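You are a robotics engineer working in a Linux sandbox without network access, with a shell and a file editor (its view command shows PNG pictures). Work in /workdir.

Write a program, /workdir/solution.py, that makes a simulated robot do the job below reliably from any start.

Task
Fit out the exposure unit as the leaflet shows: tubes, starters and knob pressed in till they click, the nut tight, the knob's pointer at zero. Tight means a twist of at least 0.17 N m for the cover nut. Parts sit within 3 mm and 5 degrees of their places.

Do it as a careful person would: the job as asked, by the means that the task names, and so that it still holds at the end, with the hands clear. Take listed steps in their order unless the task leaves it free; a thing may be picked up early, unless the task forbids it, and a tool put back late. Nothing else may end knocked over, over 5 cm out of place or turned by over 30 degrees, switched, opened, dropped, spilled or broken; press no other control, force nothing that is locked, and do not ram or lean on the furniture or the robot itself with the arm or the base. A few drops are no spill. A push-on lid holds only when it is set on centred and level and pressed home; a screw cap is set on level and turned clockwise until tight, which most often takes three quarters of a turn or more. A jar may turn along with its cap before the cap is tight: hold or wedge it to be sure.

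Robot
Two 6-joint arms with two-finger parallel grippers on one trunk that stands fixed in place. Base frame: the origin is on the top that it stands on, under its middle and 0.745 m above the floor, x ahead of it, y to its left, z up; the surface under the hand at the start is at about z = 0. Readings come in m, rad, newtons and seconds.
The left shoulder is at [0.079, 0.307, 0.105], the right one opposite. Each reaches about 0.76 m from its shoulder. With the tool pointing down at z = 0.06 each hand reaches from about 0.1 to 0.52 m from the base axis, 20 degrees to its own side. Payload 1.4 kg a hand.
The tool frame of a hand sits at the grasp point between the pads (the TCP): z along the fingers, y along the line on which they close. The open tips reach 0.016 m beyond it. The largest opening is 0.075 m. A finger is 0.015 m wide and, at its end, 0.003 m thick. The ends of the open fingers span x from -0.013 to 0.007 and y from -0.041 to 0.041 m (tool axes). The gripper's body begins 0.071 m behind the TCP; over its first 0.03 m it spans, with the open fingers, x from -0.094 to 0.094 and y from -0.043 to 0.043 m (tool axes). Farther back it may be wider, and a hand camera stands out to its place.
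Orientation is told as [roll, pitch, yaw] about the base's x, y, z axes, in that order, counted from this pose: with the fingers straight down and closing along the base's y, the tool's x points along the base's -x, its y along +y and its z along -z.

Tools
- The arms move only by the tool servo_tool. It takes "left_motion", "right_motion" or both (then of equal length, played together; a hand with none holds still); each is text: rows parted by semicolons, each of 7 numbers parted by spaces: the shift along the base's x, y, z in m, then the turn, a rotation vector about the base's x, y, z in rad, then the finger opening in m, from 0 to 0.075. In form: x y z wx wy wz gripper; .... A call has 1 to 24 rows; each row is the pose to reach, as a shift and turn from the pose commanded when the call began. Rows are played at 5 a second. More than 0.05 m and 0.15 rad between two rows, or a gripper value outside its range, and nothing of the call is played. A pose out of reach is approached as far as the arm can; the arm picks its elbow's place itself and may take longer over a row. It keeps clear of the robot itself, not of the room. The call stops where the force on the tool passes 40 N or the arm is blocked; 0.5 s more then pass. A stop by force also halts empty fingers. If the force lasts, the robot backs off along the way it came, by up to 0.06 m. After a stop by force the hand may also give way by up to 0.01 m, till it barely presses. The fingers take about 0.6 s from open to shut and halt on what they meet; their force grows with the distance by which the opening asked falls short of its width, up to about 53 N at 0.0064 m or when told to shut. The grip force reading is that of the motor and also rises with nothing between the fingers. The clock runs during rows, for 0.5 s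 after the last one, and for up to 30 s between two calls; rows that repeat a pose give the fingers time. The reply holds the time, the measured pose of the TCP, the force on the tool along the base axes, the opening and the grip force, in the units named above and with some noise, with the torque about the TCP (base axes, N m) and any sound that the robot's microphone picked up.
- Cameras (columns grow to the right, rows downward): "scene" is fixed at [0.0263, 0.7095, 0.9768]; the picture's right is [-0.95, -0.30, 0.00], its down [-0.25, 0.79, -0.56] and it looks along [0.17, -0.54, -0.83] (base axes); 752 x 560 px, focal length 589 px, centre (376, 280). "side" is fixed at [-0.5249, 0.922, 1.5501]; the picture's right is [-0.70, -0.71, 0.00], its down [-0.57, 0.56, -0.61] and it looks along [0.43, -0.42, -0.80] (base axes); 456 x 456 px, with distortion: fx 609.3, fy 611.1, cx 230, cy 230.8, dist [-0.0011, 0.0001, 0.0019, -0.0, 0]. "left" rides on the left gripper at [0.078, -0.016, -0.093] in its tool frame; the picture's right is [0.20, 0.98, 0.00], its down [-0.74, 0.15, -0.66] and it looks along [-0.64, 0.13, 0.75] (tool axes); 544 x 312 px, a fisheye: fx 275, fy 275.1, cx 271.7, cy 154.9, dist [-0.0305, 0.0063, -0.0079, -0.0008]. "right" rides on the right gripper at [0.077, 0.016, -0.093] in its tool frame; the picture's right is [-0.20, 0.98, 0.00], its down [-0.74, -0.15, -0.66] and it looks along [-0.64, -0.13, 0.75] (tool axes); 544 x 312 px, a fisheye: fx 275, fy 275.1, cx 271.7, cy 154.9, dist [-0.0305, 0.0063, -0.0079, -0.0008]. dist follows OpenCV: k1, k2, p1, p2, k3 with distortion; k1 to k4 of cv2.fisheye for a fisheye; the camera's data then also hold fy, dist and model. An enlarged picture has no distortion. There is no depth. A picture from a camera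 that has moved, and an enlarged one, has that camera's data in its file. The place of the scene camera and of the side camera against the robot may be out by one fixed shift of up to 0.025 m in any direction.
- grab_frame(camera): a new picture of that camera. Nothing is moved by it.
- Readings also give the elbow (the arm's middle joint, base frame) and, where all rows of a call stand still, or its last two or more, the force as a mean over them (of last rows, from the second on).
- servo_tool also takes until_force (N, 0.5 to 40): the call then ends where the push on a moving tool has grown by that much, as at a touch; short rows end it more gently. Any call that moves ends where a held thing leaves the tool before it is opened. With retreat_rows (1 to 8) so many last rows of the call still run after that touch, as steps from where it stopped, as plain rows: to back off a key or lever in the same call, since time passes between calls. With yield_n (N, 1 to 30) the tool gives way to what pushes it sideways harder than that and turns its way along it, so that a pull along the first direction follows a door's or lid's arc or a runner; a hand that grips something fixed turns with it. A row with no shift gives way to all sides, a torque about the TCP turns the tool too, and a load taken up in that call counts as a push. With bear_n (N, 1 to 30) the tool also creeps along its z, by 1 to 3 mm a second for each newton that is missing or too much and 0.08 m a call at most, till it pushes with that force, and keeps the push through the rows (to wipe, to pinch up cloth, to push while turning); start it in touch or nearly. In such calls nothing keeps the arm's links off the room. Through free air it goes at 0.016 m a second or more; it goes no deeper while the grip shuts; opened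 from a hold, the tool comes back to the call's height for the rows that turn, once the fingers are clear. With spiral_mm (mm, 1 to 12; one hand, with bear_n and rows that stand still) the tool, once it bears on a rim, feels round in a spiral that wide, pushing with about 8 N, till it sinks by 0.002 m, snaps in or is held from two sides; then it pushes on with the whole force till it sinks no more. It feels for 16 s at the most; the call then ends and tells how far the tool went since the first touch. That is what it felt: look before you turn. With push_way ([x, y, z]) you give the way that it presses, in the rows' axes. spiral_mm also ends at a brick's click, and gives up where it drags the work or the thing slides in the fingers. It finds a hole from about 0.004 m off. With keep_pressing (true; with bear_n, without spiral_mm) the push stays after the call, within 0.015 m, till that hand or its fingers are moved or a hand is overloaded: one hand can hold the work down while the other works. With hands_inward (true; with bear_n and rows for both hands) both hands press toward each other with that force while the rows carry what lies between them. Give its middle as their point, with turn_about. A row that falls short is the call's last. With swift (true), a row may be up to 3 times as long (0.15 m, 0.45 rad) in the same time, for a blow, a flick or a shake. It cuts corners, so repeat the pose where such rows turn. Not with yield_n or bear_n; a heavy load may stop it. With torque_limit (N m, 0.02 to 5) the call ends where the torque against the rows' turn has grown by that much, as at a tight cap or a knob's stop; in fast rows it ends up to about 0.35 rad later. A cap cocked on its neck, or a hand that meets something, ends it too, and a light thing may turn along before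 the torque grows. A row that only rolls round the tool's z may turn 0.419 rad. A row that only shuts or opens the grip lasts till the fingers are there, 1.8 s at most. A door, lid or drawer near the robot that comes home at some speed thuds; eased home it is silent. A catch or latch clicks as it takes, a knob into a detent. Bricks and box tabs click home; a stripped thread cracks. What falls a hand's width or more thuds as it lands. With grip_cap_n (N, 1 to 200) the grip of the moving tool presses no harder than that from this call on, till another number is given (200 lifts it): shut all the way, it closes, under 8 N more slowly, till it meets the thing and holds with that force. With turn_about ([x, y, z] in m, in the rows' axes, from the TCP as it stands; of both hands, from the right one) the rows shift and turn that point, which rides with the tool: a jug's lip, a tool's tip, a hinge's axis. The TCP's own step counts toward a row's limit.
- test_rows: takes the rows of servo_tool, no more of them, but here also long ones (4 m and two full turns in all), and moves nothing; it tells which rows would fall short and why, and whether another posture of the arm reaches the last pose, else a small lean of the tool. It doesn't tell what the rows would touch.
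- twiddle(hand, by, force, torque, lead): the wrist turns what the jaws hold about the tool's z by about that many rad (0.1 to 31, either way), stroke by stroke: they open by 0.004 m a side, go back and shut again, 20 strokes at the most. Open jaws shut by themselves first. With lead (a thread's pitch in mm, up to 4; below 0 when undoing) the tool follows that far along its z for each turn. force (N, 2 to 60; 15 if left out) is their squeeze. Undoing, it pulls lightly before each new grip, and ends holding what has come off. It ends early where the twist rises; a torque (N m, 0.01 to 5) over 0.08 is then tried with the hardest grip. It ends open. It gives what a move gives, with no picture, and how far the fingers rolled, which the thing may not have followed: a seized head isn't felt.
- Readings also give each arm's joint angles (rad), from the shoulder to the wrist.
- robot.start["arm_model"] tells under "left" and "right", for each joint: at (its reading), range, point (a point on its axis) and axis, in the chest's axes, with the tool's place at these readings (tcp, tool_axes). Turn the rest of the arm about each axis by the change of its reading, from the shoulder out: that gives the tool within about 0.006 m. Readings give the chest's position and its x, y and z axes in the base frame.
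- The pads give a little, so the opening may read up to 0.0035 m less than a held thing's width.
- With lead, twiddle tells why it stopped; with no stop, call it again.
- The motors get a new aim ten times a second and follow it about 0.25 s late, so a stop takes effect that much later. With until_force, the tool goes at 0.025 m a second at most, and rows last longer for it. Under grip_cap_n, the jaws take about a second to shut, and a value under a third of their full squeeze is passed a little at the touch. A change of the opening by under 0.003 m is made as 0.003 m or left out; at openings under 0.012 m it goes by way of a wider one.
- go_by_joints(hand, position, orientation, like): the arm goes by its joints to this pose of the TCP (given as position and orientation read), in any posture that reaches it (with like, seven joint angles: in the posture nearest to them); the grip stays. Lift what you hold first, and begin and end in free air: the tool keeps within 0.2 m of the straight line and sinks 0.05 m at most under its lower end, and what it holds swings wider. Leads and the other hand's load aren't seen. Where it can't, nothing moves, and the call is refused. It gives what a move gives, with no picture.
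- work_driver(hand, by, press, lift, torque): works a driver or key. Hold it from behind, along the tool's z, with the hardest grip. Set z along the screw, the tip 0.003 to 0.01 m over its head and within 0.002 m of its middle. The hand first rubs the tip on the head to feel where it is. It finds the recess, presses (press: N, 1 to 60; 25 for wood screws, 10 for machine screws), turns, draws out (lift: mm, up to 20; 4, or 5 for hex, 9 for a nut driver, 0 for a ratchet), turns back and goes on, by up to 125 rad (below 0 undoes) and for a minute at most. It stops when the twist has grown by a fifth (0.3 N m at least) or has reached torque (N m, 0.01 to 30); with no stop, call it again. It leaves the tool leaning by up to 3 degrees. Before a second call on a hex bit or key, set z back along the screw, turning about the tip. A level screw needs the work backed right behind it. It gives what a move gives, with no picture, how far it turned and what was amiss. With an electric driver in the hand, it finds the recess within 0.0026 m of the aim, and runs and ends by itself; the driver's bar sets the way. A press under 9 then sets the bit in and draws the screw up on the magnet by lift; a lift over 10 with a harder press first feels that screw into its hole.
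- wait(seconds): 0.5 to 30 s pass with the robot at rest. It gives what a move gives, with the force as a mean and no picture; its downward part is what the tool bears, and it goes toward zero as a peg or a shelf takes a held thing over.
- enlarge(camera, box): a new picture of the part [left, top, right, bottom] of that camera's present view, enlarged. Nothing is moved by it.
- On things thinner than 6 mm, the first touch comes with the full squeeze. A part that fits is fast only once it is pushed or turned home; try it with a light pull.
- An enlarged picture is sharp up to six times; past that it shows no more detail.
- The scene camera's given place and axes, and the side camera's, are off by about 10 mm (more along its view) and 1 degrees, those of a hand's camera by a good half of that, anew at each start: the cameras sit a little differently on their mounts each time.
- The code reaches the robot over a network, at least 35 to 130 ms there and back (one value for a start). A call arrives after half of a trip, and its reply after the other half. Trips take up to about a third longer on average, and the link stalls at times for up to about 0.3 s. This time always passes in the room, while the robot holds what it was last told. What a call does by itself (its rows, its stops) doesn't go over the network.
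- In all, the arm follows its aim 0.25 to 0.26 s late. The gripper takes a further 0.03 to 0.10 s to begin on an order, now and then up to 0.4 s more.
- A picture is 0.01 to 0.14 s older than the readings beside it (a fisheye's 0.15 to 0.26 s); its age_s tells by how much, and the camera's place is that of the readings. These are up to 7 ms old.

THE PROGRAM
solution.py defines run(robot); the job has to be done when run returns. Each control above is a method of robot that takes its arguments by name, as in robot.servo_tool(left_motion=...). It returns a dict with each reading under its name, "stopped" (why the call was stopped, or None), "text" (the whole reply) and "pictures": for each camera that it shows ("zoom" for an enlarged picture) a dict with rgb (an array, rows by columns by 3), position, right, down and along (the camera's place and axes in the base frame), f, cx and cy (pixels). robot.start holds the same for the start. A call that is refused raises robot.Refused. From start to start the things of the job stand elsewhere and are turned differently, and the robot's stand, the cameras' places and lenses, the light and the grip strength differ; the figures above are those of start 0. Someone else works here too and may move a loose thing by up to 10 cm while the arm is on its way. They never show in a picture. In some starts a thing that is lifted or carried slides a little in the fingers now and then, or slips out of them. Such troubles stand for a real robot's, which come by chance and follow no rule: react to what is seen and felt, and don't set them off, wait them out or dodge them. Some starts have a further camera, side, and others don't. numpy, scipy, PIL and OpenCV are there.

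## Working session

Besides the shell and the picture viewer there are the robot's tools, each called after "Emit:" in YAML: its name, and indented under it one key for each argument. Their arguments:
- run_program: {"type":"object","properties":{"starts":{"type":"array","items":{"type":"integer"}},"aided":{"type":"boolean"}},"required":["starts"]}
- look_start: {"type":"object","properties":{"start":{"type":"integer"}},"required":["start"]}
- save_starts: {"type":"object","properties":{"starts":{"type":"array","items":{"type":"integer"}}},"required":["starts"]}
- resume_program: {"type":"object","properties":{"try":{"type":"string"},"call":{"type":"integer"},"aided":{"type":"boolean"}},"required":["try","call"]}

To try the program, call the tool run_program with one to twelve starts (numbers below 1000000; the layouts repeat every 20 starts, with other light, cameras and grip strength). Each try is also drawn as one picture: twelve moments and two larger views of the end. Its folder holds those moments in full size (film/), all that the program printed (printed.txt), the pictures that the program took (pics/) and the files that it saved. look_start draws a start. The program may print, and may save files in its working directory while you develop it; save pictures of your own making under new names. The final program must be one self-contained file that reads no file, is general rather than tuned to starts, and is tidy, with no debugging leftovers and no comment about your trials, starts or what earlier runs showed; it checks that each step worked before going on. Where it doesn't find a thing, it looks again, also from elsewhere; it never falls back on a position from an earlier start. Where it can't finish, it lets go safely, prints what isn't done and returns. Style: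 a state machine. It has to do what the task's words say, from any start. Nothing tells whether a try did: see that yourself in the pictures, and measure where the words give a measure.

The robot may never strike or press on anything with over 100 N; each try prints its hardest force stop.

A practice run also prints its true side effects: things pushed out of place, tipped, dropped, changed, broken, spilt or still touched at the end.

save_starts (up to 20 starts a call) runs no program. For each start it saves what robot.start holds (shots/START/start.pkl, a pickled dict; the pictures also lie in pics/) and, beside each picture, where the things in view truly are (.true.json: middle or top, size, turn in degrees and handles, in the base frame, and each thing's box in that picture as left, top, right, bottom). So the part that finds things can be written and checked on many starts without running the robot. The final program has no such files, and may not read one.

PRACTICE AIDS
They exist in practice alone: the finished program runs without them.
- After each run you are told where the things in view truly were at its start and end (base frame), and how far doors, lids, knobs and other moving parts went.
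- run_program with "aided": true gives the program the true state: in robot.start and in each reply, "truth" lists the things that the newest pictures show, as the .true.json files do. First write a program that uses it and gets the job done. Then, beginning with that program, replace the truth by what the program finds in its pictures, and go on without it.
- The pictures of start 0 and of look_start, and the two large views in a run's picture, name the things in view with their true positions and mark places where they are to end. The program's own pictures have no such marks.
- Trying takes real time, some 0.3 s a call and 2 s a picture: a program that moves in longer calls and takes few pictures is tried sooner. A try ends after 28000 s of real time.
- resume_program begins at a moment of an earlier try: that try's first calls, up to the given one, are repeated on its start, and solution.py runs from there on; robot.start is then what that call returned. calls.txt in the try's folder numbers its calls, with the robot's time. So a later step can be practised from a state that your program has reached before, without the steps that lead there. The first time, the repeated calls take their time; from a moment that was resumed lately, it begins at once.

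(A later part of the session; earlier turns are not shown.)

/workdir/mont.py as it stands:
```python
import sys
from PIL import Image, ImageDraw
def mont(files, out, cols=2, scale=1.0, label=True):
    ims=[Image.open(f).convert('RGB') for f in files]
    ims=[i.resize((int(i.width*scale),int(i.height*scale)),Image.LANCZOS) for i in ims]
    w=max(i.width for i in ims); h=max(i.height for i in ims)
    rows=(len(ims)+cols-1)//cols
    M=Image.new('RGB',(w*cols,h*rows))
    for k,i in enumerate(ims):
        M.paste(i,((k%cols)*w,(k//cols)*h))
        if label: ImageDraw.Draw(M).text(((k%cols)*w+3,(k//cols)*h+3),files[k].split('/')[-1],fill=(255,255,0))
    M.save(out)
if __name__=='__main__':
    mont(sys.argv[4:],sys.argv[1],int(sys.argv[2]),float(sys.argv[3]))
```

```bash
cd /workdir; cat src/c_models.py src/d_linkage.py src/devtail.py
```

```text
# ---------------------------------------------------------------- the kit and the hand
# The world frame is the unit's: its origin is the unit's middle on the board's top, x points away from the robot.

TABLE = -0.009
FLOOR, RIM, LEDGE = 0.006, 0.055, 0.047
LAMP_BAY, TIMER_BAY = 0.041, -0.122
HOLDERS, SOCKETS = (-0.067, -0.029, 0.029, 0.067), (-0.069, -0.024, 0.024, 0.069)
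SIDES = [*[box(s * 0.096, s * 0.1, -0.165, 0.165, 0, RIM, BLUE) for s in (-1, 1)],
         *[box(-0.1, 0.1, s * 0.161, s * 0.165, 0, RIM, BLUE) for s in (-1, 1)], box(-0.096, 0.096, -0.083, -0.079, FLOOR, RIM, BLUE)]


def unit_shape():
    blocks = [*SIDES, box(-0.1, 0.1, -0.165, 0.165, 0, FLOOR, BLUE),
              box(-0.096, 0.096, -0.079, -0.074, FLOOR, LEDGE, BLUE), box(-0.096, 0.096, 0.156, 0.161, FLOOR, LEDGE, BLUE)]
    for s in (-1, 1):
        blocks.append(box(s * 0.089, s * 0.096, -0.161, -0.083, FLOOR, LEDGE, BLUE))
        mouth, end, back = LAMP_BAY + s * np.array([0.094, 0.1073, 0.112])
        for x in HOLDERS:
            blocks += [box(x - 0.012, x + 0.012, mouth, back, FLOOR, 0.0194, WHITE),
                       box(x - 0.012, x + 0.012, end, back, FLOOR, 0.0318, WHITE)]
            blocks += [box(x + k * 0.0085, x + k * 0.012, mouth, back, FLOOR, 0.0318, WHITE) for k in (-1, 1)]
    rounds = [(0, TIMER_BAY, 0.003, 0, FLOOR, 0.066, STEEL)]
    for x in SOCKETS:
        rounds += [(x, TIMER_BAY, 0.0145, 0.0111, FLOOR, 0.016, WHITE), (x, TIMER_BAY, 0.0111, 0, FLOOR, 0.008, WHITE)]
    return Shape(blocks, rounds)


UNIT = unit_shape()
SHELL = Shape([*SIDES, box(-0.096, 0.096, -0.161, 0.161, 0, LEDGE, HAND)])  # what shows of the unit whatever is in it

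TIP, FRONT = 0.016, 0.006
FINGER = [(0, 0.0113, 0, 0.0029), (0.0243, 0.0325, 0.0004, 0.0066), (0.044, 0.0498, 0.0016, 0.013),
          (0.058, 0.07, 0.002, 0.019), (0.066, 0.098, 0.0025, 0.0235), (0.085, 0.098, 0.0025, 0.024)]
MOUNT = pose((0.0773, -0.016, -0.093), rot((-0.5995, -0.488, 1.3037)))


def hand_shape(opening, shown=0, slack=0.0):
    """The hand in the tool frame, grown by `slack`; the `shown` pieces nearest to the tips count as a model to fit.

    FINGER lists a finger's sections: height over the tip, width, inner face and outer face."""
    blocks = [box(-0.092, 0.012, -0.052, 0.052, -0.095, -0.066, HAND)]
    for side in (-1, 1):
        cuts = [(TIP - h + slack, (FRONT - width - slack, FRONT + h / 60 + slack, side * (opening / 2 + inner - slack),
                                   side * (opening / 2 + outer + slack))) for h, width, inner, outer in FINGER]
        blocks += [wedge(*a, *b, BLACK if k < shown else HAND) for k, (a, b) in enumerate(zip(cuts, cuts[1:]))]
    return Shape(blocks)


def hand_points(opening):
    """Points on the underside of the hand in the tool frame: those of the fingers, and those of the body."""
    h = np.r_[np.arange(0, 0.03, 0.003), np.arange(0.03, 0.07, 0.005)]
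    width, inner, outer = (np.interp(h, *np.array(FINGER)[:, [0, k]].T) for k in (1, 2, 3))
    lines = [(0, inner), (1, inner), (0, outer), (0.5, outer), (1, outer)]
    fingers = [np.c_[FRONT - back * width, side * (opening / 2 + y), TIP - h] for back, y in lines for side in (-1, 1)]
    rail = itertools.product((-0.092, -0.06, -0.025, 0.012), np.linspace(-0.052, 0.052, 9), [-0.068])
    camera = itertools.product((0.066, 0.08), (-0.03, -0.015, 0, 0.015, 0.03), [-0.076])
    behind = itertools.product([0.094], (-0.03, -0.015, 0, 0.015, 0.03), [-0.092])
    return np.vstack(fingers), np.array([*rail, *camera, *behind, (0.03, 0, -0.1), (0.05, 0, -0.095)])


def grips(points, closing, approach, tilts, depth):
    """Tool poses that pinch at the points, with the tips `depth` past them, tilted about the closing direction."""
    poses = []
    for point, y, tilt in itertools.product(points, (np.array(closing), -np.array(closing)), tilts):
        z = rot(y * tilt * DEG) @ approach
        poses.append(pose(point + z * (depth - TIP), np.c_[np.cross(y, z), y, z]))
    return np.array(poses)


class Kind:
    """A kind of part: its model, where it can be gripped, and where and how it goes into the unit.

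    grips: families of tool poses, each with the width between the pads and a cost for holding badly.
    turns: the motions that leave the part as it is. mark: the paint by which a small part is spotted.
    Heights over the seat: from `lift` it comes straight down, at `entry` it first meets the unit, under `home` it is
    in, and at `drop` it is let go. guides: the rims that it has to pass (height, direction, dip, leeway).
    A part without guides is a round fit: a peg, or else it has a bore that goes over a pin."""

    def __init__(self, name, shape, grips, turns, seats, lift, entry, home, drop=0.0, guides=(), peg=False, clicks=False,
                 lean=35, weight=0.2, mark=None):
        self.name, self.shape, self.turns, self.seats = name, shape, turns, seats
        self.lift, self.entry, self.home, self.drop = lift, entry, home, drop
        self.guides, self.peg, self.clicks, self.lean = guides, peg, clicks, lean * DEG
        self.weight, self.mark, self.round = weight, mark, len(turns) > 2
        self.radius = norm(shape.points, axis=1).max()
        self.cloud = shape.points[np.unique(np.round(shape.points / min(self.radius / 4, 0.008)), axis=0, return_index=True)[1]]
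        if weight > 1:
            underside = np.mgrid[shape.lo[0]:shape.hi[0]:0.018, shape.lo[1]:shape.hi[1]:0.018, shape.lo[2]:0:1]
            self.cloud = np.vstack([self.cloud, underside.reshape(3, -1).T])
        free = [(G, width, cost) for width, cost, poses in grips for G in poses
                if not shape.contains(apply(G, np.vstack(hand_points(width + 0.004))), 0.0005).any()]
        self.grips, self.widths, costs = (np.array(column) for column in zip(*free))
        self.costs = costs + 12 * norm(self.grips[:, :3, 3] * (1, 1, self.round), axis=1) * (self.radius > 0.05)

    def nearest(self, T, other):
        """Of the poses that look just like T, the one nearest to the other."""
        T = min(T @ self.turns, key=lambda turned: norm(turned[:3, 2 * self.round:3] - other[:3, 2 * self.round:3]))
        return pose(T[:3, 3], turn_onto(other[:3, 2], T[:3, 2]) @ other[:3, :3]) if self.round else T

    def lies_in(self, T, seat):
        """Whether a part at T has entered the seat, though it may not be home."""
        off = gap(T, self.nearest(seat, T))
        return norm(off[:2]) < 0.005 and -0.008 < off[2] < self.home + 0.002 and norm(off[3:5]) < 8 * DEG

    def tidy(self, T):
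        """The pose of a round part with its x axis upward, so that its grips come out level."""
        if not self.round or abs(T[2, 2]) > 0.999:
            return T
        y = unit(np.cross(T[:3, 2], EZ))
        return pose(T[:3, 3], np.c_[np.cross(y, T[:3, 2]), y, T[:3, 2]])

    def resting(self, R, x, y, level):
        """The pose with this attitude in which the part just touches the level."""
        return pose((x, y, level - (self.shape.points @ R[2]).min()), R)


TILTS, STEEP = np.arange(-40, 41, 8), np.r_[-np.arange(46, 181, 7), np.arange(46, 181, 7)]
ALONG_Y, LYING = np.c_[EZ, EX, EY], np.c_[EZ, -EY, EX]


def round_grips(height):
    return np.vstack([grips([EZ * height], EY, -EZ, TILTS, 0.007), grips([EZ * height], EY, -EZ, STEEP, 0.005)])


REFLECTOR = Kind(
    "reflector",
    Shape([box(-0.0945, 0.0945, -0.0925, 0.0925, -0.012, -0.011, STEEL), box(-0.0018, 0.0018, -0.0925, 0.0925, -0.011, 0.0115, STEEL),
           *[box(s * 0.093, s * 0.0945, -0.0925, 0.0925, -0.011, -0.0003, STEEL) for s in (-1, 1)]]),
    [(0.006, 0, grips([(0, y, 0.003) for y in (-0.04, -0.02, 0, 0.02, 0.04)], EX, -EZ, TILTS, 0.009))], spins(2),
    [pose((0, LAMP_BAY, FLOOR + 0.012))], lift=0.07, entry=RIM - FLOOR, home=0.006, weight=1.8,
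    guides=[(0.049, EX, 0.0065, 0.003), (0.026, EY, 0.0055, 0.003)])
TUBE = Kind(
    "tube",
    Shape(rounds=[(0, 0, 0.00785, 0, -0.098, 0.098, VIOLET), (0, 0, 0.00785, 0, -0.106, -0.098, STEEL), (0, 0, 0.00785, 0, 0.098, 0.106, STEEL)]),
    [(0.015, cost, grips([EZ * z for z in (-0.048, 0, 0.048)], EY, -EX, TILTS, depth)) for depth, cost in ((0.007, 0), (0.004, 1))],
    np.array([pose(R=rot(EX * flip) @ rot(EZ * roll)) for flip in (0, np.pi) for roll in (0, -0.15, 0.15)]),
    [pose((x, LAMP_BAY, 0.0277), ALONG_Y) for x in HOLDERS], lift=0.04, entry=0.012, home=0.005, clicks=True,
    guides=[(0.012, EY, 0.0045, 0.005)])
STARTER = Kind(
    "starter",
    Shape(rounds=[(0, 0, 0.01065, 0, -0.017, 0.0027, WHITE), (0, 0, 0.01065, 0, 0.0027, 0.0096, GREEN), (0, 0, 0.01065, 0, 0.0096, 0.017, WHITE)]),
    [(0.021, 0, round_grips(0.01)), (0.035, 0, grips([EZ * 0], EZ, -EX, TILTS, 0.004))], spins(24),
    [pose((x, TIMER_BAY, 0.0255)) for x in SOCKETS], lift=0.045, entry=0.008, home=0.0045, peg=True, clicks=True, mark=GREEN)
COVER = Kind(
    "timer cover",
    Shape([box(-0.095, 0.095, -0.038, 0.038, -0.013, -0.005, BLACK), box(0.03, 0.08, -0.0043, 0.0043, -0.005, 0.013, BLACK)],
          [(-0.056, 0, 0.0027, 0, -0.005, 0.005, STEEL), (0, 0, 0.0033, 0, -0.005, -0.0049, STEEL)]),
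    [(0.0095, 0, grips([(x, 0, 0.005) for x in (0.038, 0.05)], EY, -EZ, TILTS, 0.007))], spins(1),
    [pose((0, TIMER_BAY, LEDGE + 0.013))], lift=0.035, entry=0.019, home=0.004, weight=1.2)
NUT = Kind(
    "nut",
    Shape(rounds=[(0, 0, 0.0118, 0.0033, -0.003, 0.008, BRASS), (0, 0, 0.0075, 0.0033, -0.008, -0.003, BRASS)]),
    [(0.0232, 0, round_grips(0.003)), (0.0164, 0, grips([EZ * 0], EZ, -EX, TILTS, 0.004))], spins(24),
    [pose((0, TIMER_BAY, RIM + 0.008))], lift=0.025, entry=0.011, home=0.008, drop=0.004, lean=25, mark=BRASS)
POINTER, KNOB_BODY = box(0.002, 0.0135, -0.0014, 0.0014, 0.0087, 0.009, WHITE), (0, 0, 0.0148, 0, -0.009, 0.0087, RED)
KNOB = Kind(
    "knob", Shape([POINTER], [KNOB_BODY]),
    [(0.03, 0, combine(spins(12), grips([EZ * 0.002], EY, -EZ, [-48, *TILTS, 48], 0.006)))], spins(1),
    [pose((-0.056, TIMER_BAY, RIM + 0.009))], lift=0.025, entry=0.01, home=0.006, clicks=True, mark=RED)
PANE = Kind(
    "pane",
    Shape([box(s * 0.083, s * 0.095, -0.119, 0.119, -0.009, 0.0087, BLACK) for s in (-1, 1)]
          + [box(-0.083, 0.083, s * 0.107, s * 0.119, -0.009, 0.0087, BLACK) for s in (-1, 1)]),
    [(0.012, 0, combine(spins(2), grips([(*middle + along * np.cross(across, EZ)[:2], 0.003 + abs(tilt) * 7e-5)], across, -EZ, [tilt], 0.006)))
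     for middle, across in (((0.089, 0), EX), ((0, 0.113), EY)) for along in (-0.03, 0, 0.03) for tilt in TILTS],
    spins(2), [pose((0, LAMP_BAY, LEDGE + 0.009))], lift=0.03, entry=0.008, home=0.0055, drop=0.004, lean=41, weight=2.0,
    guides=[(0.008, EX + EY, 0.003, 0.003)])
KINDS = (REFLECTOR, TUBE, STARTER, COVER, NUT, KNOB, PANE)

BOARD_EDGES = (-0.195, 0.375, -0.47, 0.47)
BOARD = Shape([box(*BOARD_EDGES, TABLE, 0, GROUND)])
LEAFLET = Shape([box(0.17 + h / 2, 0.37, -0.215, 0.215, 0, h + 0.055, HAND) for h in (0, 0.055, 0.11, 0.165, 0.22)])
WALLS = Shape([box(0.39, 0.5, -0.9, 1, 0, 1, HAND), box(-0.7, 0.5, -0.9, -0.68, 0, 1, HAND)])
TUBE_REST = Shape([box(-0.18, -0.04, y0, y1, 0, top, BLACK) for y0, y1, top in ((0.255, 0.395, 0.004), (0.255, 0.265, 0.018), (0.385, 0.395, 0.018))])
CRADLE = 0.0113
POSTS = np.array([(0, 0, 0), (0.06, 0.3, 0), (0.06, -0.3, 0)])  # the mast and the shoulders, in the robot's base frame
FEET = [box(0.02, 0.1, y - 0.1, y + 0.1, 0, 0.022, HAND) for y in POSTS[1:, 1]]
STAND = Shape(FEET, [(0, 0, 0.065, 0, 0, 0.3, HAND), *[(x, y, 0.055, 0, 0, 0.16, HAND) for x, y, _ in POSTS[1:]]])
KEEP_OUT = Shape(FEET, [(0, 0, 0.07, 0, 0, 0.3, HAND),
                        *[(x, y, r, 0, 0, top, HAND) for x, y, _ in POSTS[1:] for r, top in ((0.08, 0.12), (0.07, 0.17))]])
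# ---------------------------------------------------------------- arm geometry

class Linkage:
    """Closed-form kinematics of an arm, for one set of joint angles or for many at once.

    The right arm is the mirror image of the left one. Poses are in the robot's base frame."""

    REACH, UPPER, FORE, WRIST, TOOL = 0.02, 0.264, np.array([-0.06, 0.245]), 0.074, np.array([0.044, 0, 0.1662])

    def __init__(self, model, chest, side):
        self.mirror = np.outer([1, side, 1, 1], [1, side, 1, 1])
        self.foot = (np.array([*model["point"][0][:2], model["point"][1][2]]) + chest) * (1, side, 1)
        self.low, self.high = np.array(model["range"])[[0, 1, 3, 4, 5, 6]].T
        self.side = side

    def frames(self, q):
        """For a left arm: a point on each joint's axis, those axes, and the tool's pose."""
        yaw, shoulder, elbow, wrist, swing, roll = np.moveaxis(np.asarray(q, float)[..., None], -2, 0)
        out = np.cos(yaw) * EX - np.sin(yaw) * EY
        across = np.cross(EZ, out)

        def pitched(angle):
            return np.cos(angle) * out - np.sin(angle) * EZ, np.sin(angle) * out + np.cos(angle) * EZ

        fore, hand = pitched(shoulder + elbow), pitched(shoulder + elbow + wrist)
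        p2 = self.foot + self.REACH * out
        p3 = p2 + self.UPPER * pitched(shoulder)[1]
        p4 = p3 + self.FORE[0] * fore[0] + self.FORE[1] * fore[1]
        p5 = p4 + self.WRIST * hand[1]
        z = np.sin(swing) * hand[1] - np.cos(swing) * across
        x = np.cos(roll) * hand[0] - np.sin(roll) * np.cross(z, hand[0])
        T = np.zeros(z.shape[:-1] + (4, 4))
        T[..., :3, :] = np.stack([x, np.cross(z, x), z, p5 + self.TOOL[0] * x + self.TOOL[2] * z], -1)
        T[..., 3, 3] = 1
        points = np.stack([self.foot + 0 * out, p2, p3, p4, p5, p5], -2)
        return points, np.stack([0 * out - EZ, across, across, across, -hand[0], -z], -2), T

    def forward(self, q):
        return self.frames(q)[2] * self.mirror

    def joints(self, q):
        """The places of the joints and their axes."""
        points, axes, _ = self.frames(q)
        return points * (1, self.side, 1), axes * (self.side, 1, self.side)

    def inverse(self, T):
        """The joint angles for tool poses T; not a number where a pose is out of reach."""
        T = T * self.mirror
        x, z = T[..., :3, 0], T[..., :3, 2]
        w = T[..., :3, 3] - self.TOOL[0] * x - self.TOOL[2] * z - self.foot
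        out = unit(w * (1, 1, 0))
        across = np.cross(EZ, out)
        swing = np.arccos(np.clip(-(z * across).sum(-1), -1, 1))
        pitch = np.arctan2(-(z * out).sum(-1), -z[..., 2]) + np.pi
        rest = np.cos(pitch)[..., None] * out - np.sin(pitch)[..., None] * EZ
        roll = np.arctan2(-(x * np.cross(z, rest)).sum(-1), (x * rest).sum(-1))
        r = (w * out).sum(-1) - self.REACH - self.WRIST * np.sin(pitch)
        h = w[..., 2] - self.WRIST * np.cos(pitch)
        fore = norm(self.FORE)
        cosine = (r * r + h * h - self.UPPER ** 2 - fore ** 2) / (2 * self.UPPER * fore)
        bend = np.arccos(np.where(np.abs(cosine) < 1, cosine, np.nan))
        shoulder = np.arctan2(r, h) - np.arctan2(fore * np.sin(bend), self.UPPER + fore * np.cos(bend))
        elbow = bend - np.arctan2(*self.FORE)
        return np.stack([np.arctan2(-out[..., 1], out[..., 0]), shoulder, elbow, pitch - shoulder - elbow, swing, roll], -1)

    def room(self, q):
        """How far the joint angles are from their limits and from the stretched elbow."""
        low = np.maximum(self.low, (-2.0, -1.3, 0.55, -1.5, 0.5, -3))
        return np.nan_to_num(np.minimum(q - low, self.high - q).min(-1), nan=-9.0)

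    def weight_torques(self, q, force, point, own):
        """The torque about each joint from a share of the arm's own weight and from a vertical force at a point of the tool."""
        points, axes, T = self.frames(q)
        p2, p3, p4, p5 = (points[..., k, :] for k in (1, 2, 3, 4))
        masses = [(1, 1.0, (p2 + p3) / 2), (2, 0.9, (p3 + p4) / 2), (2, 0.45, p4), (3, 0.4, p5), (5, 0.9, p5 + 0.05 * T[..., :3, 2])]
        loads = [(last, -9.8 * kg * own * EZ, at) for last, kg, at in masses] + [(5, force, T[..., :3, :3] @ point + T[..., :3, 3])]
        return sum((axes * np.cross(at[..., None, :] - points, f)).sum(-1) * (np.arange(6) <= last) for last, f, at in loads)


# ======================= dev only
import pickle, time, traceback
from PIL import Image
np.set_printoptions(precision=4, suppress=True, linewidth=200)
LOG = open('log.txt', 'w'); STATE = dict(n=0, k=0, truth=None, t=0)
def log(*a): print('[%d]' % STATE['n'], *a, file=LOG, flush=True)
def mm(v): return '(' + ' '.join('%.1f' % (x * 1000) for x in np.ravel(v)) + ')'
def e6(v): return mm(v[:3]) + '(' + ' '.join('%.1f' % (x / DEG) for x in v[3:]) + ')'
NAMES = {'reflector': REFLECTOR, 'ultraviolet tube': TUBE, 'lamp starter': STARTER, 'timer cover': COVER, 'cover nut': NUT, 'timer knob': KNOB, 'framed pane': PANE}
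class Spy:
    def __init__(s, robot): s.robot = robot; s.start = robot.start; s.Refused = robot.Refused
    def __getattr__(s, name):
        def f(**kw):
            STATE['n'] += 1
            try: r = getattr(s.robot, name)(**kw)
            except s.robot.Refused as e: log('REFUSED', name, e); raise
            if r.get('truth'): STATE['truth'] = r['truth']
            STATE['t'] = r.get('t', STATE['t'])
            extra = [l for l in r['text'].split('\n') if l.strip() and not l.startswith(('t:', 'left_', 'right_', 'chest', 'left joints', 'right joints', 'stops so far'))]
            if name not in ('enlarge', 'grab_frame') and (extra or r.get('stopped')): log('  TEXT', name, {k: v for k, v in kw.items() if 'motion' not in k}, r.get('stopped'), extra)
            return r
        return f
def overlay(view, bodies, others=()):
    im = view.rgb.copy()
    for sh, T, col in bodies:
        o = Outline(view, sh, T, others, 4)
        for u, v in view.project(apply(T, o.P)): cv2.circle(im, (int(round(u)), int(round(v))), 0, col, -1)
    return im
_locate = locate
def locate(view, shape, T, cov, others=(), **kw):
    t0 = time.process_time(); fit = _locate(view, shape, T, cov, others, **kw)
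    name = 'unit' if shape is UNIT else next((k.name.replace(' ', '') for k in KINDS if k.shape is shape), 'hand')
    STATE['k'] += 1; tag = 'f%04d_%03d_%s' % (STATE['n'], STATE['k'], name)
    log('  fit', tag, 'sup %.2f n %d' % (fit.support, fit.points), 'moved', e6(gap(fit.T, T)), 'pri', mm(np.sqrt(np.diag(cov))[:3]), 'post', mm(np.sqrt(np.diag(fit.cov))[:3]))
    Image.fromarray(overlay(view, [(shape, fit.T, (255, 0, 255))], others)).save(tag + '.jpg', quality=88)
    return fit
_marks = put_right
def put_right(view, kind, T, others):
    T2 = _marks(view, kind, T, others)
    if not np.allclose(T, T2): log('  MARKS', kind.name, e6(gap(T2, T)))
    return T2
_home = Arm.home_in
def home_in(self, T, point, tol, **kw):
    n0 = STATE['n']; e0 = lever(point - T[:3, 3]) @ gap(T, self.tool); w = _home(self, T, point, tol, **kw)
    log('  home', self.name, e6(e0), '->', e6(lever(point - T[:3, 3]) @ gap(T, self.tool)), 'in', STATE['n'] - n0); return w
Arm.home_in = home_in
_slide = Arm.slide
def slide(self, T, *a, **kw):
    d = gap(T, self.tool)
    try: return _slide(self, T, *a, **kw)
    finally: log('  slide', self.name, e6(d), 'left', e6(gap(T, self.tool)), 'F', self.force)
Arm.slide = slide
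_fingers = Arm.set_fingers
def set_fingers(self, *a, **kw):
    T = self.tool; r = _fingers(self, *a, **kw); log('  fingers', self.name, a, 'width %.4f' % self.width, r[self.name + '_grip_force'], 'moved', e6(gap(self.tool, T))); return r
Arm.set_fingers = set_fingers
TRACE = []
_call = Arm.call
def call(self, control, **kw):
    e = dict(n=STATE['n'] + 1, name=self.name, control=control, kw=kw, aim0=self.aim.copy(), brace0=self.brace.copy(), q0=self.q.copy(), load=self.load.copy(), held=self.held and self.held.kind.name)
    r = _call(self, control, **kw); e.update(q=self.q.copy(), force=self.force, stopped=r['stopped'], text=r['text']); TRACE.append(e); return r
Arm.call = call
def true_parts(things, U):
    out = []
    for t in things:
        k = NAMES.get(t['name'])
        if not k: continue
        c = np.array(t['centre']) - U; y = np.radians(t['yaw'])
        if k is TUBE: R = rot(EZ * y) @ LYING
        elif k in (STARTER, NUT) and t['tilt'] > 45: R = rot(EZ * (y - np.pi / 2)) @ LYING
        else: R = rot(EZ * (y + np.pi / 2))
        out.append(Part(k, pose(c, R), spread((0.003, 0.003, 0.0007), (1, 1, 4)), None))
    return out
def nearest_truth(part, T, U):
    c = [t for t in STATE['truth'] or [] if NAMES.get(t['name']) is part.kind]
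    if not c: return 'no truth'
    t = min(c, key=lambda t: norm(np.array(t['centre']) - U - T[:3, 3]))
    return 'truth-est %s yaw %s tilt %s' % (mm(np.array(t['centre']) - U - T[:3, 3]), t['yaw'], t['tilt'])

def traced(cls, name, after=None):
    f = getattr(cls, name)
    def g(self, *a, **kw):
        r = f(self, *a, **kw)
        after(self, r, *a, **kw); return r
    setattr(cls, name, g)
def truth_all(): return STATE['truth'] or []
def tru(self, part, T=None):
    if 'U' not in STATE: return ''
    u = [t for t in truth_all() if t['name'] == 'exposure unit']
    if u: STATE['U'] = np.array(u[0]['centre']) * (1, 1, 0) + (0, 0, 0.009)
    return nearest_truth(part, part.T if T is None else T, STATE['U']) + (' uyaw %s' % u[0]['yaw'] if u and u[0]['yaw'] != -90 else '')
def held_off(a):
    j = STATE['job']
    if not (a.held and j.move and j.move.seat is not None): return ''
    return e6(j.offset(a, raised(j.move.end, -a.held.kind.drop)))
traced(Arm, 'grope', lambda a, r, *_: log('  GROPE', held_off(a), 'F', a.force))
traced(Arm, 'push', lambda a, r, f: log('  PUSH', f, held_off(a), 'F', a.force))
traced(Hands, 'check_hold', lambda j, r, a, *_: log('  HOLD', held_off(a), 'grip', e6(gap(inv(j.move.grip @ a.grip), pose())), tru(j, a.held, a.tool @ a.grip)))
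traced(Bench, 'note', lambda j, r, a, v, k, fit: r and log(' NOTE', k.name, mm(j.parts[-1].T[:3, 3]), 'up %.2f' % j.parts[-1].T[2, 2], 'sup %.2f shown %.2f' % (fit.support, fit.shown), tru(j, j.parts[-1])))
traced(Bench, 'scan', lambda j, r, *a, **k: r and log('  LEADS', [(k.name, mm(p)) for k, p in r]))
traced(Bench, 'look_at', lambda j, r, t, *a, **k: log(' LOOK', mm(t), r and r.name))
traced(Hands, 'run_down', lambda j, r, a, t: log('  STROKE', r, len(t), [x for x in TWISTS[-4:]]))
traced(Hands, 'pull_tight', lambda j, r, a, t: log('  PULL', r, TWISTS[-12:]))
traced(Bench, 'see_pointer', lambda j, r, a, k: log('  POINTER %.1f' % (r / DEG), tru(j, k)))
traced(Hands, 'holds_fast', lambda j, r, a: log('  FAST', r, a.force))
traced(Bench, 'sits', lambda j, r, a, p, s: log('  SITS', r, p.kind.name, tru(j, p)))
TWISTS = []
traced(Arm, 'follow', lambda a, r, *_, **k: TWISTS.append(a.twist))
def state_log(name):
    f = getattr(Job, name)
    def g(self):
        STATE['job'] = self; m = self.move
        log('STATE', name, 't %.0f cpu %.0f' % (STATE['t'], time.process_time()), *([self.part.kind.name, m.arm.name, 'cost %.1f' % m.cost, mm(m.start[:3, 3]), '->', mm(m.end[:3, 3]), 'grip', mm(m.grip[:3, 3]), 'z', (m.end @ m.grip)[:3, 2]] if name == 'fetch' else []))
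        if name in ('choose', 'tighten', 'seat', 'check', 'dial', 'finish'): save_ck(self, name)
        try: r = f(self)
        except Exception as e:
            log('TROUBLE', repr(e))
            if not isinstance(e, (Trouble, self.robot.Refused)): log(traceback.format_exc())
            raise
        finally:
            if name == 'check': log(' RESULT', self.part.kind.name, tru(self, self.part))
        return r
    setattr(Job, name, g)
for _n in ('set_up', 'survey', 'choose', 'fetch', 'shift', 'seat', 'press', 'tighten', 'dial', 'release', 'check', 'inspect', 'recover', 'take_bearings', 'finish'): state_log(_n)
SHARED = {('kind', i): k for i, k in enumerate(KINDS)}
SHARED.update({('seat', i, j): x for i, k in enumerate(KINDS) for j, x in enumerate(k.seats)})
IDS = {id(v): k for k, v in SHARED.items()}
def save_ck(job, name):
    class P(pickle.Pickler):
        def persistent_id(s, o):
            if isinstance(o, Spy): return ('robot',)
            if isinstance(o, type) and o.__name__ in ('Arm', 'Part', 'Move', 'View', 'Linkage', 'Job'): return ('cls', o.__name__)
            return IDS.get(id(o))
    for a in job.arms: a.lens.rgb = a.lens.channels = a.lens.open = None
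    with open('ck_%04d_%s.pkl' % (STATE['n'], name), 'wb') as f: P(f).dump((job, name, {k: STATE[k] for k in ('n', 'k', 'U', 't') if k in STATE}))
def load_ck(path, robot):
    class U(pickle.Unpickler):
        def persistent_load(s, k): return robot if k == ('robot',) else globals()[k[1]] if k[0] == 'cls' else SHARED[k]
    return U(open(path, 'rb')).load()
RESUME = None
def run(robot):
    import resource, glob
    spy = Spy(robot)
    if RESUME:
        t = robot.start['t']; job = None
        for path in RESUME:
            j, name, st = load_ck(path, spy)
            if job is None or abs(st['t'] - t) < abs(STATE['t'] - t): job, first = j, name; STATE.update(st)
        log('RESUMED', first, STATE['t'], t); job.run(getattr(job, first))
    else:
        th = robot.start.get('truth')
        if th: STATE['U'] = np.array([t for t in th if t['name'] == 'exposure unit'][0]['centre']) * (1, 1, 0) + (0, 0, 0.009)
        job = Job(spy); job.run(job.set_up)
    pickle.dump(TRACE, open('trace.pkl', 'wb'))
    print('calls', STATE['n'], 't %.0f cpu %.0f mem %d' % (STATE['t'], time.process_time(), resource.getrusage(0).ru_maxrss / 1000))
```

```bash
cd /workdir; grep -n "STATE\|TROUBLE\|RESULT\|SITS" runs/019_start0/log.txt | tail -50 | cut -c1-220; ls runs/019_start0 | grep -v '^f[0-9]' | tail -50
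```

```text
621:[641] STATE check t 1505 cpu 222
624:[643]   SITS True knob truth-est (0.0 1.0 0.0) yaw -91.0 tilt 0
625:[643]  RESULT knob truth-est (0.0 1.0 0.0) yaw -91.0 tilt 0
626:[643] STATE choose t 1505 cpu 223
627:[643] STATE fetch t 1505 cpu 223 pane left cost 1.5 (176.1 367.1 9.0) -> (0.0 41.0 60.0) grip (-89.0 -5.3 13.7) z [-0.     -0.5299 -0.848 ]
638:[658] STATE seat t 1534 cpu 225
648:[670] STATE release t 1575 cpu 237
650:[673] STATE check t 1580 cpu 237
660:[682]   SITS False pane truth-est (0.7 -14.9 -2.3) yaw 90.0 tilt 5
661:[682] TROUBLE Trouble('the pane does not sit in its place')
662:[682]  RESULT pane truth-est (0.7 -14.9 -2.3) yaw 90.0 tilt 5
663:[682] STATE recover t 1592 cpu 239
664:[682] STATE take_bearings t 1592 cpu 239
667:[684] STATE survey t 1595 cpu 239
688:[739] STATE choose t 1795 cpu 306
689:[739] TROUBLE Trouble('no pane was found')
690:[739] STATE recover t 1795 cpu 306
691:[739] STATE take_bearings t 1795 cpu 306
694:[742] STATE survey t 1803 cpu 307
714:[800] STATE choose t 2009 cpu 368
715:[800] TROUBLE Trouble('no pane was found')
716:[800] STATE recover t 2009 cpu 368
717:[800] STATE take_bearings t 2009 cpu 368
720:[804] STATE survey t 2023 cpu 369
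740:[859] STATE choose t 2230 cpu 434
741:[859] TROUBLE Trouble('no pane was found')
742:[859] STATE recover t 2230 cpu 434
743:[859] STATE take_bearings t 2230 cpu 434
746:[862] STATE survey t 2240 cpu 435
768:[920] STATE choose t 2450 cpu 494
769:[920] TROUBLE Trouble('no pane was found')
770:[920] STATE recover t 2450 cpu 494
771:[920] STATE take_bearings t 2450 cpu 494
774:[923] TROUBLE Trouble('the unit was not found')
775:[923] STATE recover t 2457 cpu 495
776:[923] STATE take_bearings t 2457 cpu 495
779:[926] TROUBLE Trouble('the unit was not found')
780:[926] STATE recover t 2460 cpu 497
781:[926] STATE take_bearings t 2460 cpu 497
784:[929] TROUBLE Trouble('the unit was not found')
785:[929] STATE recover t 2463 cpu 498
786:[929] STATE take_bearings t 2463 cpu 498
789:[932] TROUBLE Trouble('the unit was not found')
790:[932] STATE recover t 2466 cpu 499
791:[932] STATE take_bearings t 2466 cpu 499
794:[935] STATE survey t 2477 cpu 499
814:[989] STATE choose t 2655 cpu 552
815:[989] TROUBLE Trouble('no pane was found')
816:[989] STATE recover t 2655 cpu 552
817:[989] STATE finish t 2655 cpu 552
ck_0148_check.pkl
ck_0150_choose.pkl
ck_0163_seat.pkl
ck_0181_check.pkl
ck_0183_choose.pkl
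ck_0196_seat.pkl
ck_0215_check.pkl
ck_0227_choose.pkl
ck_0239_seat.pkl
ck_0254_check.pkl
ck_0256_choose.pkl
ck_0281_choose.pkl
ck_0292_seat.pkl
ck_0308_check.pkl
ck_0310_choose.pkl
ck_0330_choose.pkl
ck_0344_seat.pkl
ck_0361_check.pkl
ck_0363_choose.pkl
ck_0381_choose.pkl
ck_0403_choose.pkl
ck_0414_seat.pkl
ck_0433_check.pkl
ck_0444_choose.pkl
ck_0458_seat.pkl
ck_0478_check.pkl
ck_0480_choose.pkl
ck_0490_seat.pkl
ck_0503_tighten.pkl
ck_0607_check.pkl
ck_0609_choose.pkl
ck_0620_seat.pkl
ck_0638_dial.pkl
ck_0641_check.pkl
ck_0643_choose.pkl
ck_0658_seat.pkl
ck_0673_check.pkl
ck_0739_choose.pkl
ck_0800_choose.pkl
ck_0859_choose.pkl
ck_0920_choose.pkl
ck_0989_choose.pkl
ck_0989_finish.pkl
film
film.png
log.txt
pics
printed.txt
solution.py
trace.pkl
```

```bash
cd /workdir; sed -n 626,672p runs/019_start0/log.txt | cut -c1-240; ls runs/019_start0/f06[4-8]*; python3 mont.py /tmp/m.png 3 0.8 runs/019_start0/f06[5-8]*.jpg
```

```text
[643] STATE choose t 1505 cpu 223
[643] STATE fetch t 1505 cpu 223 pane left cost 1.5 (176.1 367.1 9.0) -> (0.0 41.0 60.0) grip (-89.0 -5.3 13.7) z [-0.     -0.5299 -0.848 ]
[647]   fit f0647_166_pane sup 0.74 n 313 moved (0.7 -2.6 0.2)(0.1 -0.0 -0.2) pri (8.5 5.9 1.6) post (0.2 0.4 0.4)
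[648]   fingers left (np.float64(0.024),) width 0.0239 0.1 moved (0.4 -0.2 0.2)(-0.0 0.0 -0.0)
[649]   slide left (-0.1 -0.8 -28.6)(0.3 0.2 0.1) left (0.1 -1.2 1.7)(0.3 0.1 -0.2) F [ 0.7 -0.4  1.3]
[650]   fit f0650_167_pane sup 0.76 n 326 moved (-0.9 0.5 -0.3)(-0.0 -0.0 0.1) pri (3.7 3.0 1.2) post (0.2 0.5 0.5)
[651]   slide left (-0.8 -0.8 -18.7)(0.2 0.1 -0.1) left (1.2 -0.9 -1.1)(-0.0 0.0 -0.1) F [-0.4  0.   3. ]
[655]   home left (1.2 -0.9 -1.1)(-0.0 0.0 -0.1) -> (0.2 -0.7 -1.1)(0.1 0.0 0.1) in 4
[656]   fingers left (0, 200) width 0.0118 52.9 moved (2.0 -0.3 -0.4)(-0.1 -0.5 -0.3)
[657]   slide left (0.0 0.0 45.0)(0.0 0.0 0.0) left (0.9 5.9 8.2)(2.4 -0.1 0.2) F [-0.7 -0.2 -4.5]
[658]   fit f0658_168_pane sup 0.87 n 149 moved (0.1 0.2 -0.1)(0.3 0.3 -0.3) pri (0.3 1.9 1.9) post (0.2 0.5 0.4)
[658]   HOLD (176.5 316.5 -11.5)(-2.4 0.1 2.2) grip (-0.1 0.4 1.1)(-0.4 -0.3 0.3) truth-est (-0.5 -1.5 -0.5) yaw -88.0 tilt 3
[658] STATE seat t 1534 cpu 225
[665]   fit f0665_169_unit sup 0.46 n 362 moved (0.9 1.9 -0.9)(0.3 0.0 0.2) pri (2.6 2.0 1.0) post (0.3 0.4 0.5)
[666]   fit f0666_170_unit sup 0.46 n 465 moved (-0.1 0.1 -0.1)(0.0 0.0 0.0) pri (0.3 0.4 0.5) post (0.2 0.3 0.4)
[666]   fit f0666_171_pane sup 0.28 n 287 moved (0.2 -2.2 -1.4)(-0.5 -0.8 1.2) pri (0.3 1.9 1.9) post (0.2 0.5 0.4)
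[666]   HOLD (1.4 -2.6 32.1)(-0.6 -0.5 1.4) grip (0.1 -1.5 2.5)(-0.6 -0.8 -1.2) truth-est (0.6 -2.4 -13.1) yaw 90.0 tilt 4
[667]   slide left (1.4 2.9 -12.9)(2.1 -1.3 -1.4) left (2.7 1.3 0.8)(1.2 -1.8 -0.5) F [ 0.4  0.4 -0.4]
[668]   fit f0668_172_unit sup 0.61 n 336 moved (-0.5 -0.3 0.4)(-0.1 -0.0 -0.2) pri (0.6 0.6 0.5) post (0.2 0.2 0.3)
[668]   fit f0668_173_pane sup 0.32 n 289 moved (0.2 -1.2 -0.7)(1.1 -0.5 0.5) pri (0.3 1.9 1.9) post (0.2 0.5 0.5)
[668]   HOLD (0.0 12.3 12.6)(-1.1 0.6 -0.4) grip (-0.1 10.3 8.4)(-2.0 -0.2 -0.1) truth-est (1.0 -15.3 -4.6) yaw 90.0 tilt 2
[670]   GROPE (-0.8 0.0 1.9)(0.3 0.3 0.1) F [-3.  -0.7 -3.6]
[670] STATE release t 1575 cpu 237
[672]   fingers left (0.0236,) width 0.0236 0.0 moved (0.4 0.6 0.1)(-0.0 -0.1 0.1)
[673] STATE check t 1580 cpu 237
[674]   fit f0674_174_unit sup 0.55 n 270 moved (-0.2 -1.1 0.1)(-0.0 0.0 -0.1) pri (1.5 1.3 0.6) post (0.3 0.4 0.5)
[675]   fit f0675_175_pane sup 0.51 n 288 moved (0.1 6.3 0.5)(-5.4 -1.8 0.5) pri (3.0 3.0 3.0) post (0.3 0.5 0.7)
[677]   fingers left (0.075,) width 0.0749 0.1 moved (-1.1 0.5 -1.0)(0.4 0.2 -0.1)
[677]  LOOK (0.0 41.0 56.0) left
[678]   fit f0678_176_unit sup 0.49 n 245 moved (-0.8 -0.8 0.3)(-0.1 0.0 0.0) pri (1.6 1.1 0.9) post (0.4 0.4 0.5)
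[679]   fit f0679_177_pane sup 0.46 n 288 moved (-0.2 5.2 -2.9)(-4.3 0.1 -0.0) pri (3.0 3.0 3.0) post (0.4 0.5 0.6)
[680]  LOOK (0.0 41.0 56.0) left
[681]   fit f0681_178_unit sup 0.58 n 266 moved (-0.1 0.8 -0.2)(0.1 0.0 0.0) pri (1.3 1.2 0.8) post (0.3 0.4 0.4)
[682]   fit f0682_179_pane sup 0.52 n 340 moved (-0.7 1.0 1.4)(-4.6 -1.0 -0.1) pri (3.0 3.0 3.0) post (0.6 0.2 1.0)
[682]   SITS False pane truth-est (0.7 -14.9 -2.3) yaw 90.0 tilt 5
[682] TROUBLE Trouble('the pane does not sit in its place')
[682]  RESULT pane truth-est (0.7 -14.9 -2.3) yaw 90.0 tilt 5
[682] STATE recover t 1592 cpu 239
[682] STATE take_bearings t 1592 cpu 239
[683]  LOOK (0.0 0.0 30.0) left
[684]   fit f0684_180_unit sup 0.55 n 505 moved (-0.4 0.2 -0.3)(0.1 0.0 -0.1) pri (1.0 1.0 0.7) post (0.3 0.3 0.3)
[684] STATE survey t 1595 cpu 239
[685]  LOOK (-0.7 41.9 10.0) left
[690]   fingers right (0.075,) width 0.0750 0.0 moved (-0.4 0.4 0.6)(0.1 0.3 0.1)
[690]  LOOK (-40.0 110.0 10.0) right
[692]  LOOK (-40.0 -110.0 10.0) right
[695]  LOOK (150.0 110.0 10.0) left
runs/019_start0/f0640_163_knob.jpg
runs/019_start0/f0642_164_unit.jpg
runs/019_start0/f0643_165_knob.jpg
runs/019_start0/f0647_166_pane.jpg
runs/019_start0/f0650_167_pane.jpg
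runs/019_start0/f0658_168_pane.jpg
runs/019_start0/f0665_169_unit.jpg
runs/019_start0/f0666_170_unit.jpg
runs/019_start0/f0666_171_pane.jpg
runs/019_start0/f0668_172_unit.jpg
runs/019_start0/f0668_173_pane.jpg
runs/019_start0/f0674_174_unit.jpg
runs/019_start0/f0675_175_pane.jpg
runs/019_start0/f0678_176_unit.jpg
runs/019_start0/f0679_177_pane.jpg
runs/019_start0/f0681_178_unit.jpg
runs/019_start0/f0682_179_pane.jpg
runs/019_start0/f0684_180_unit.jpg
```

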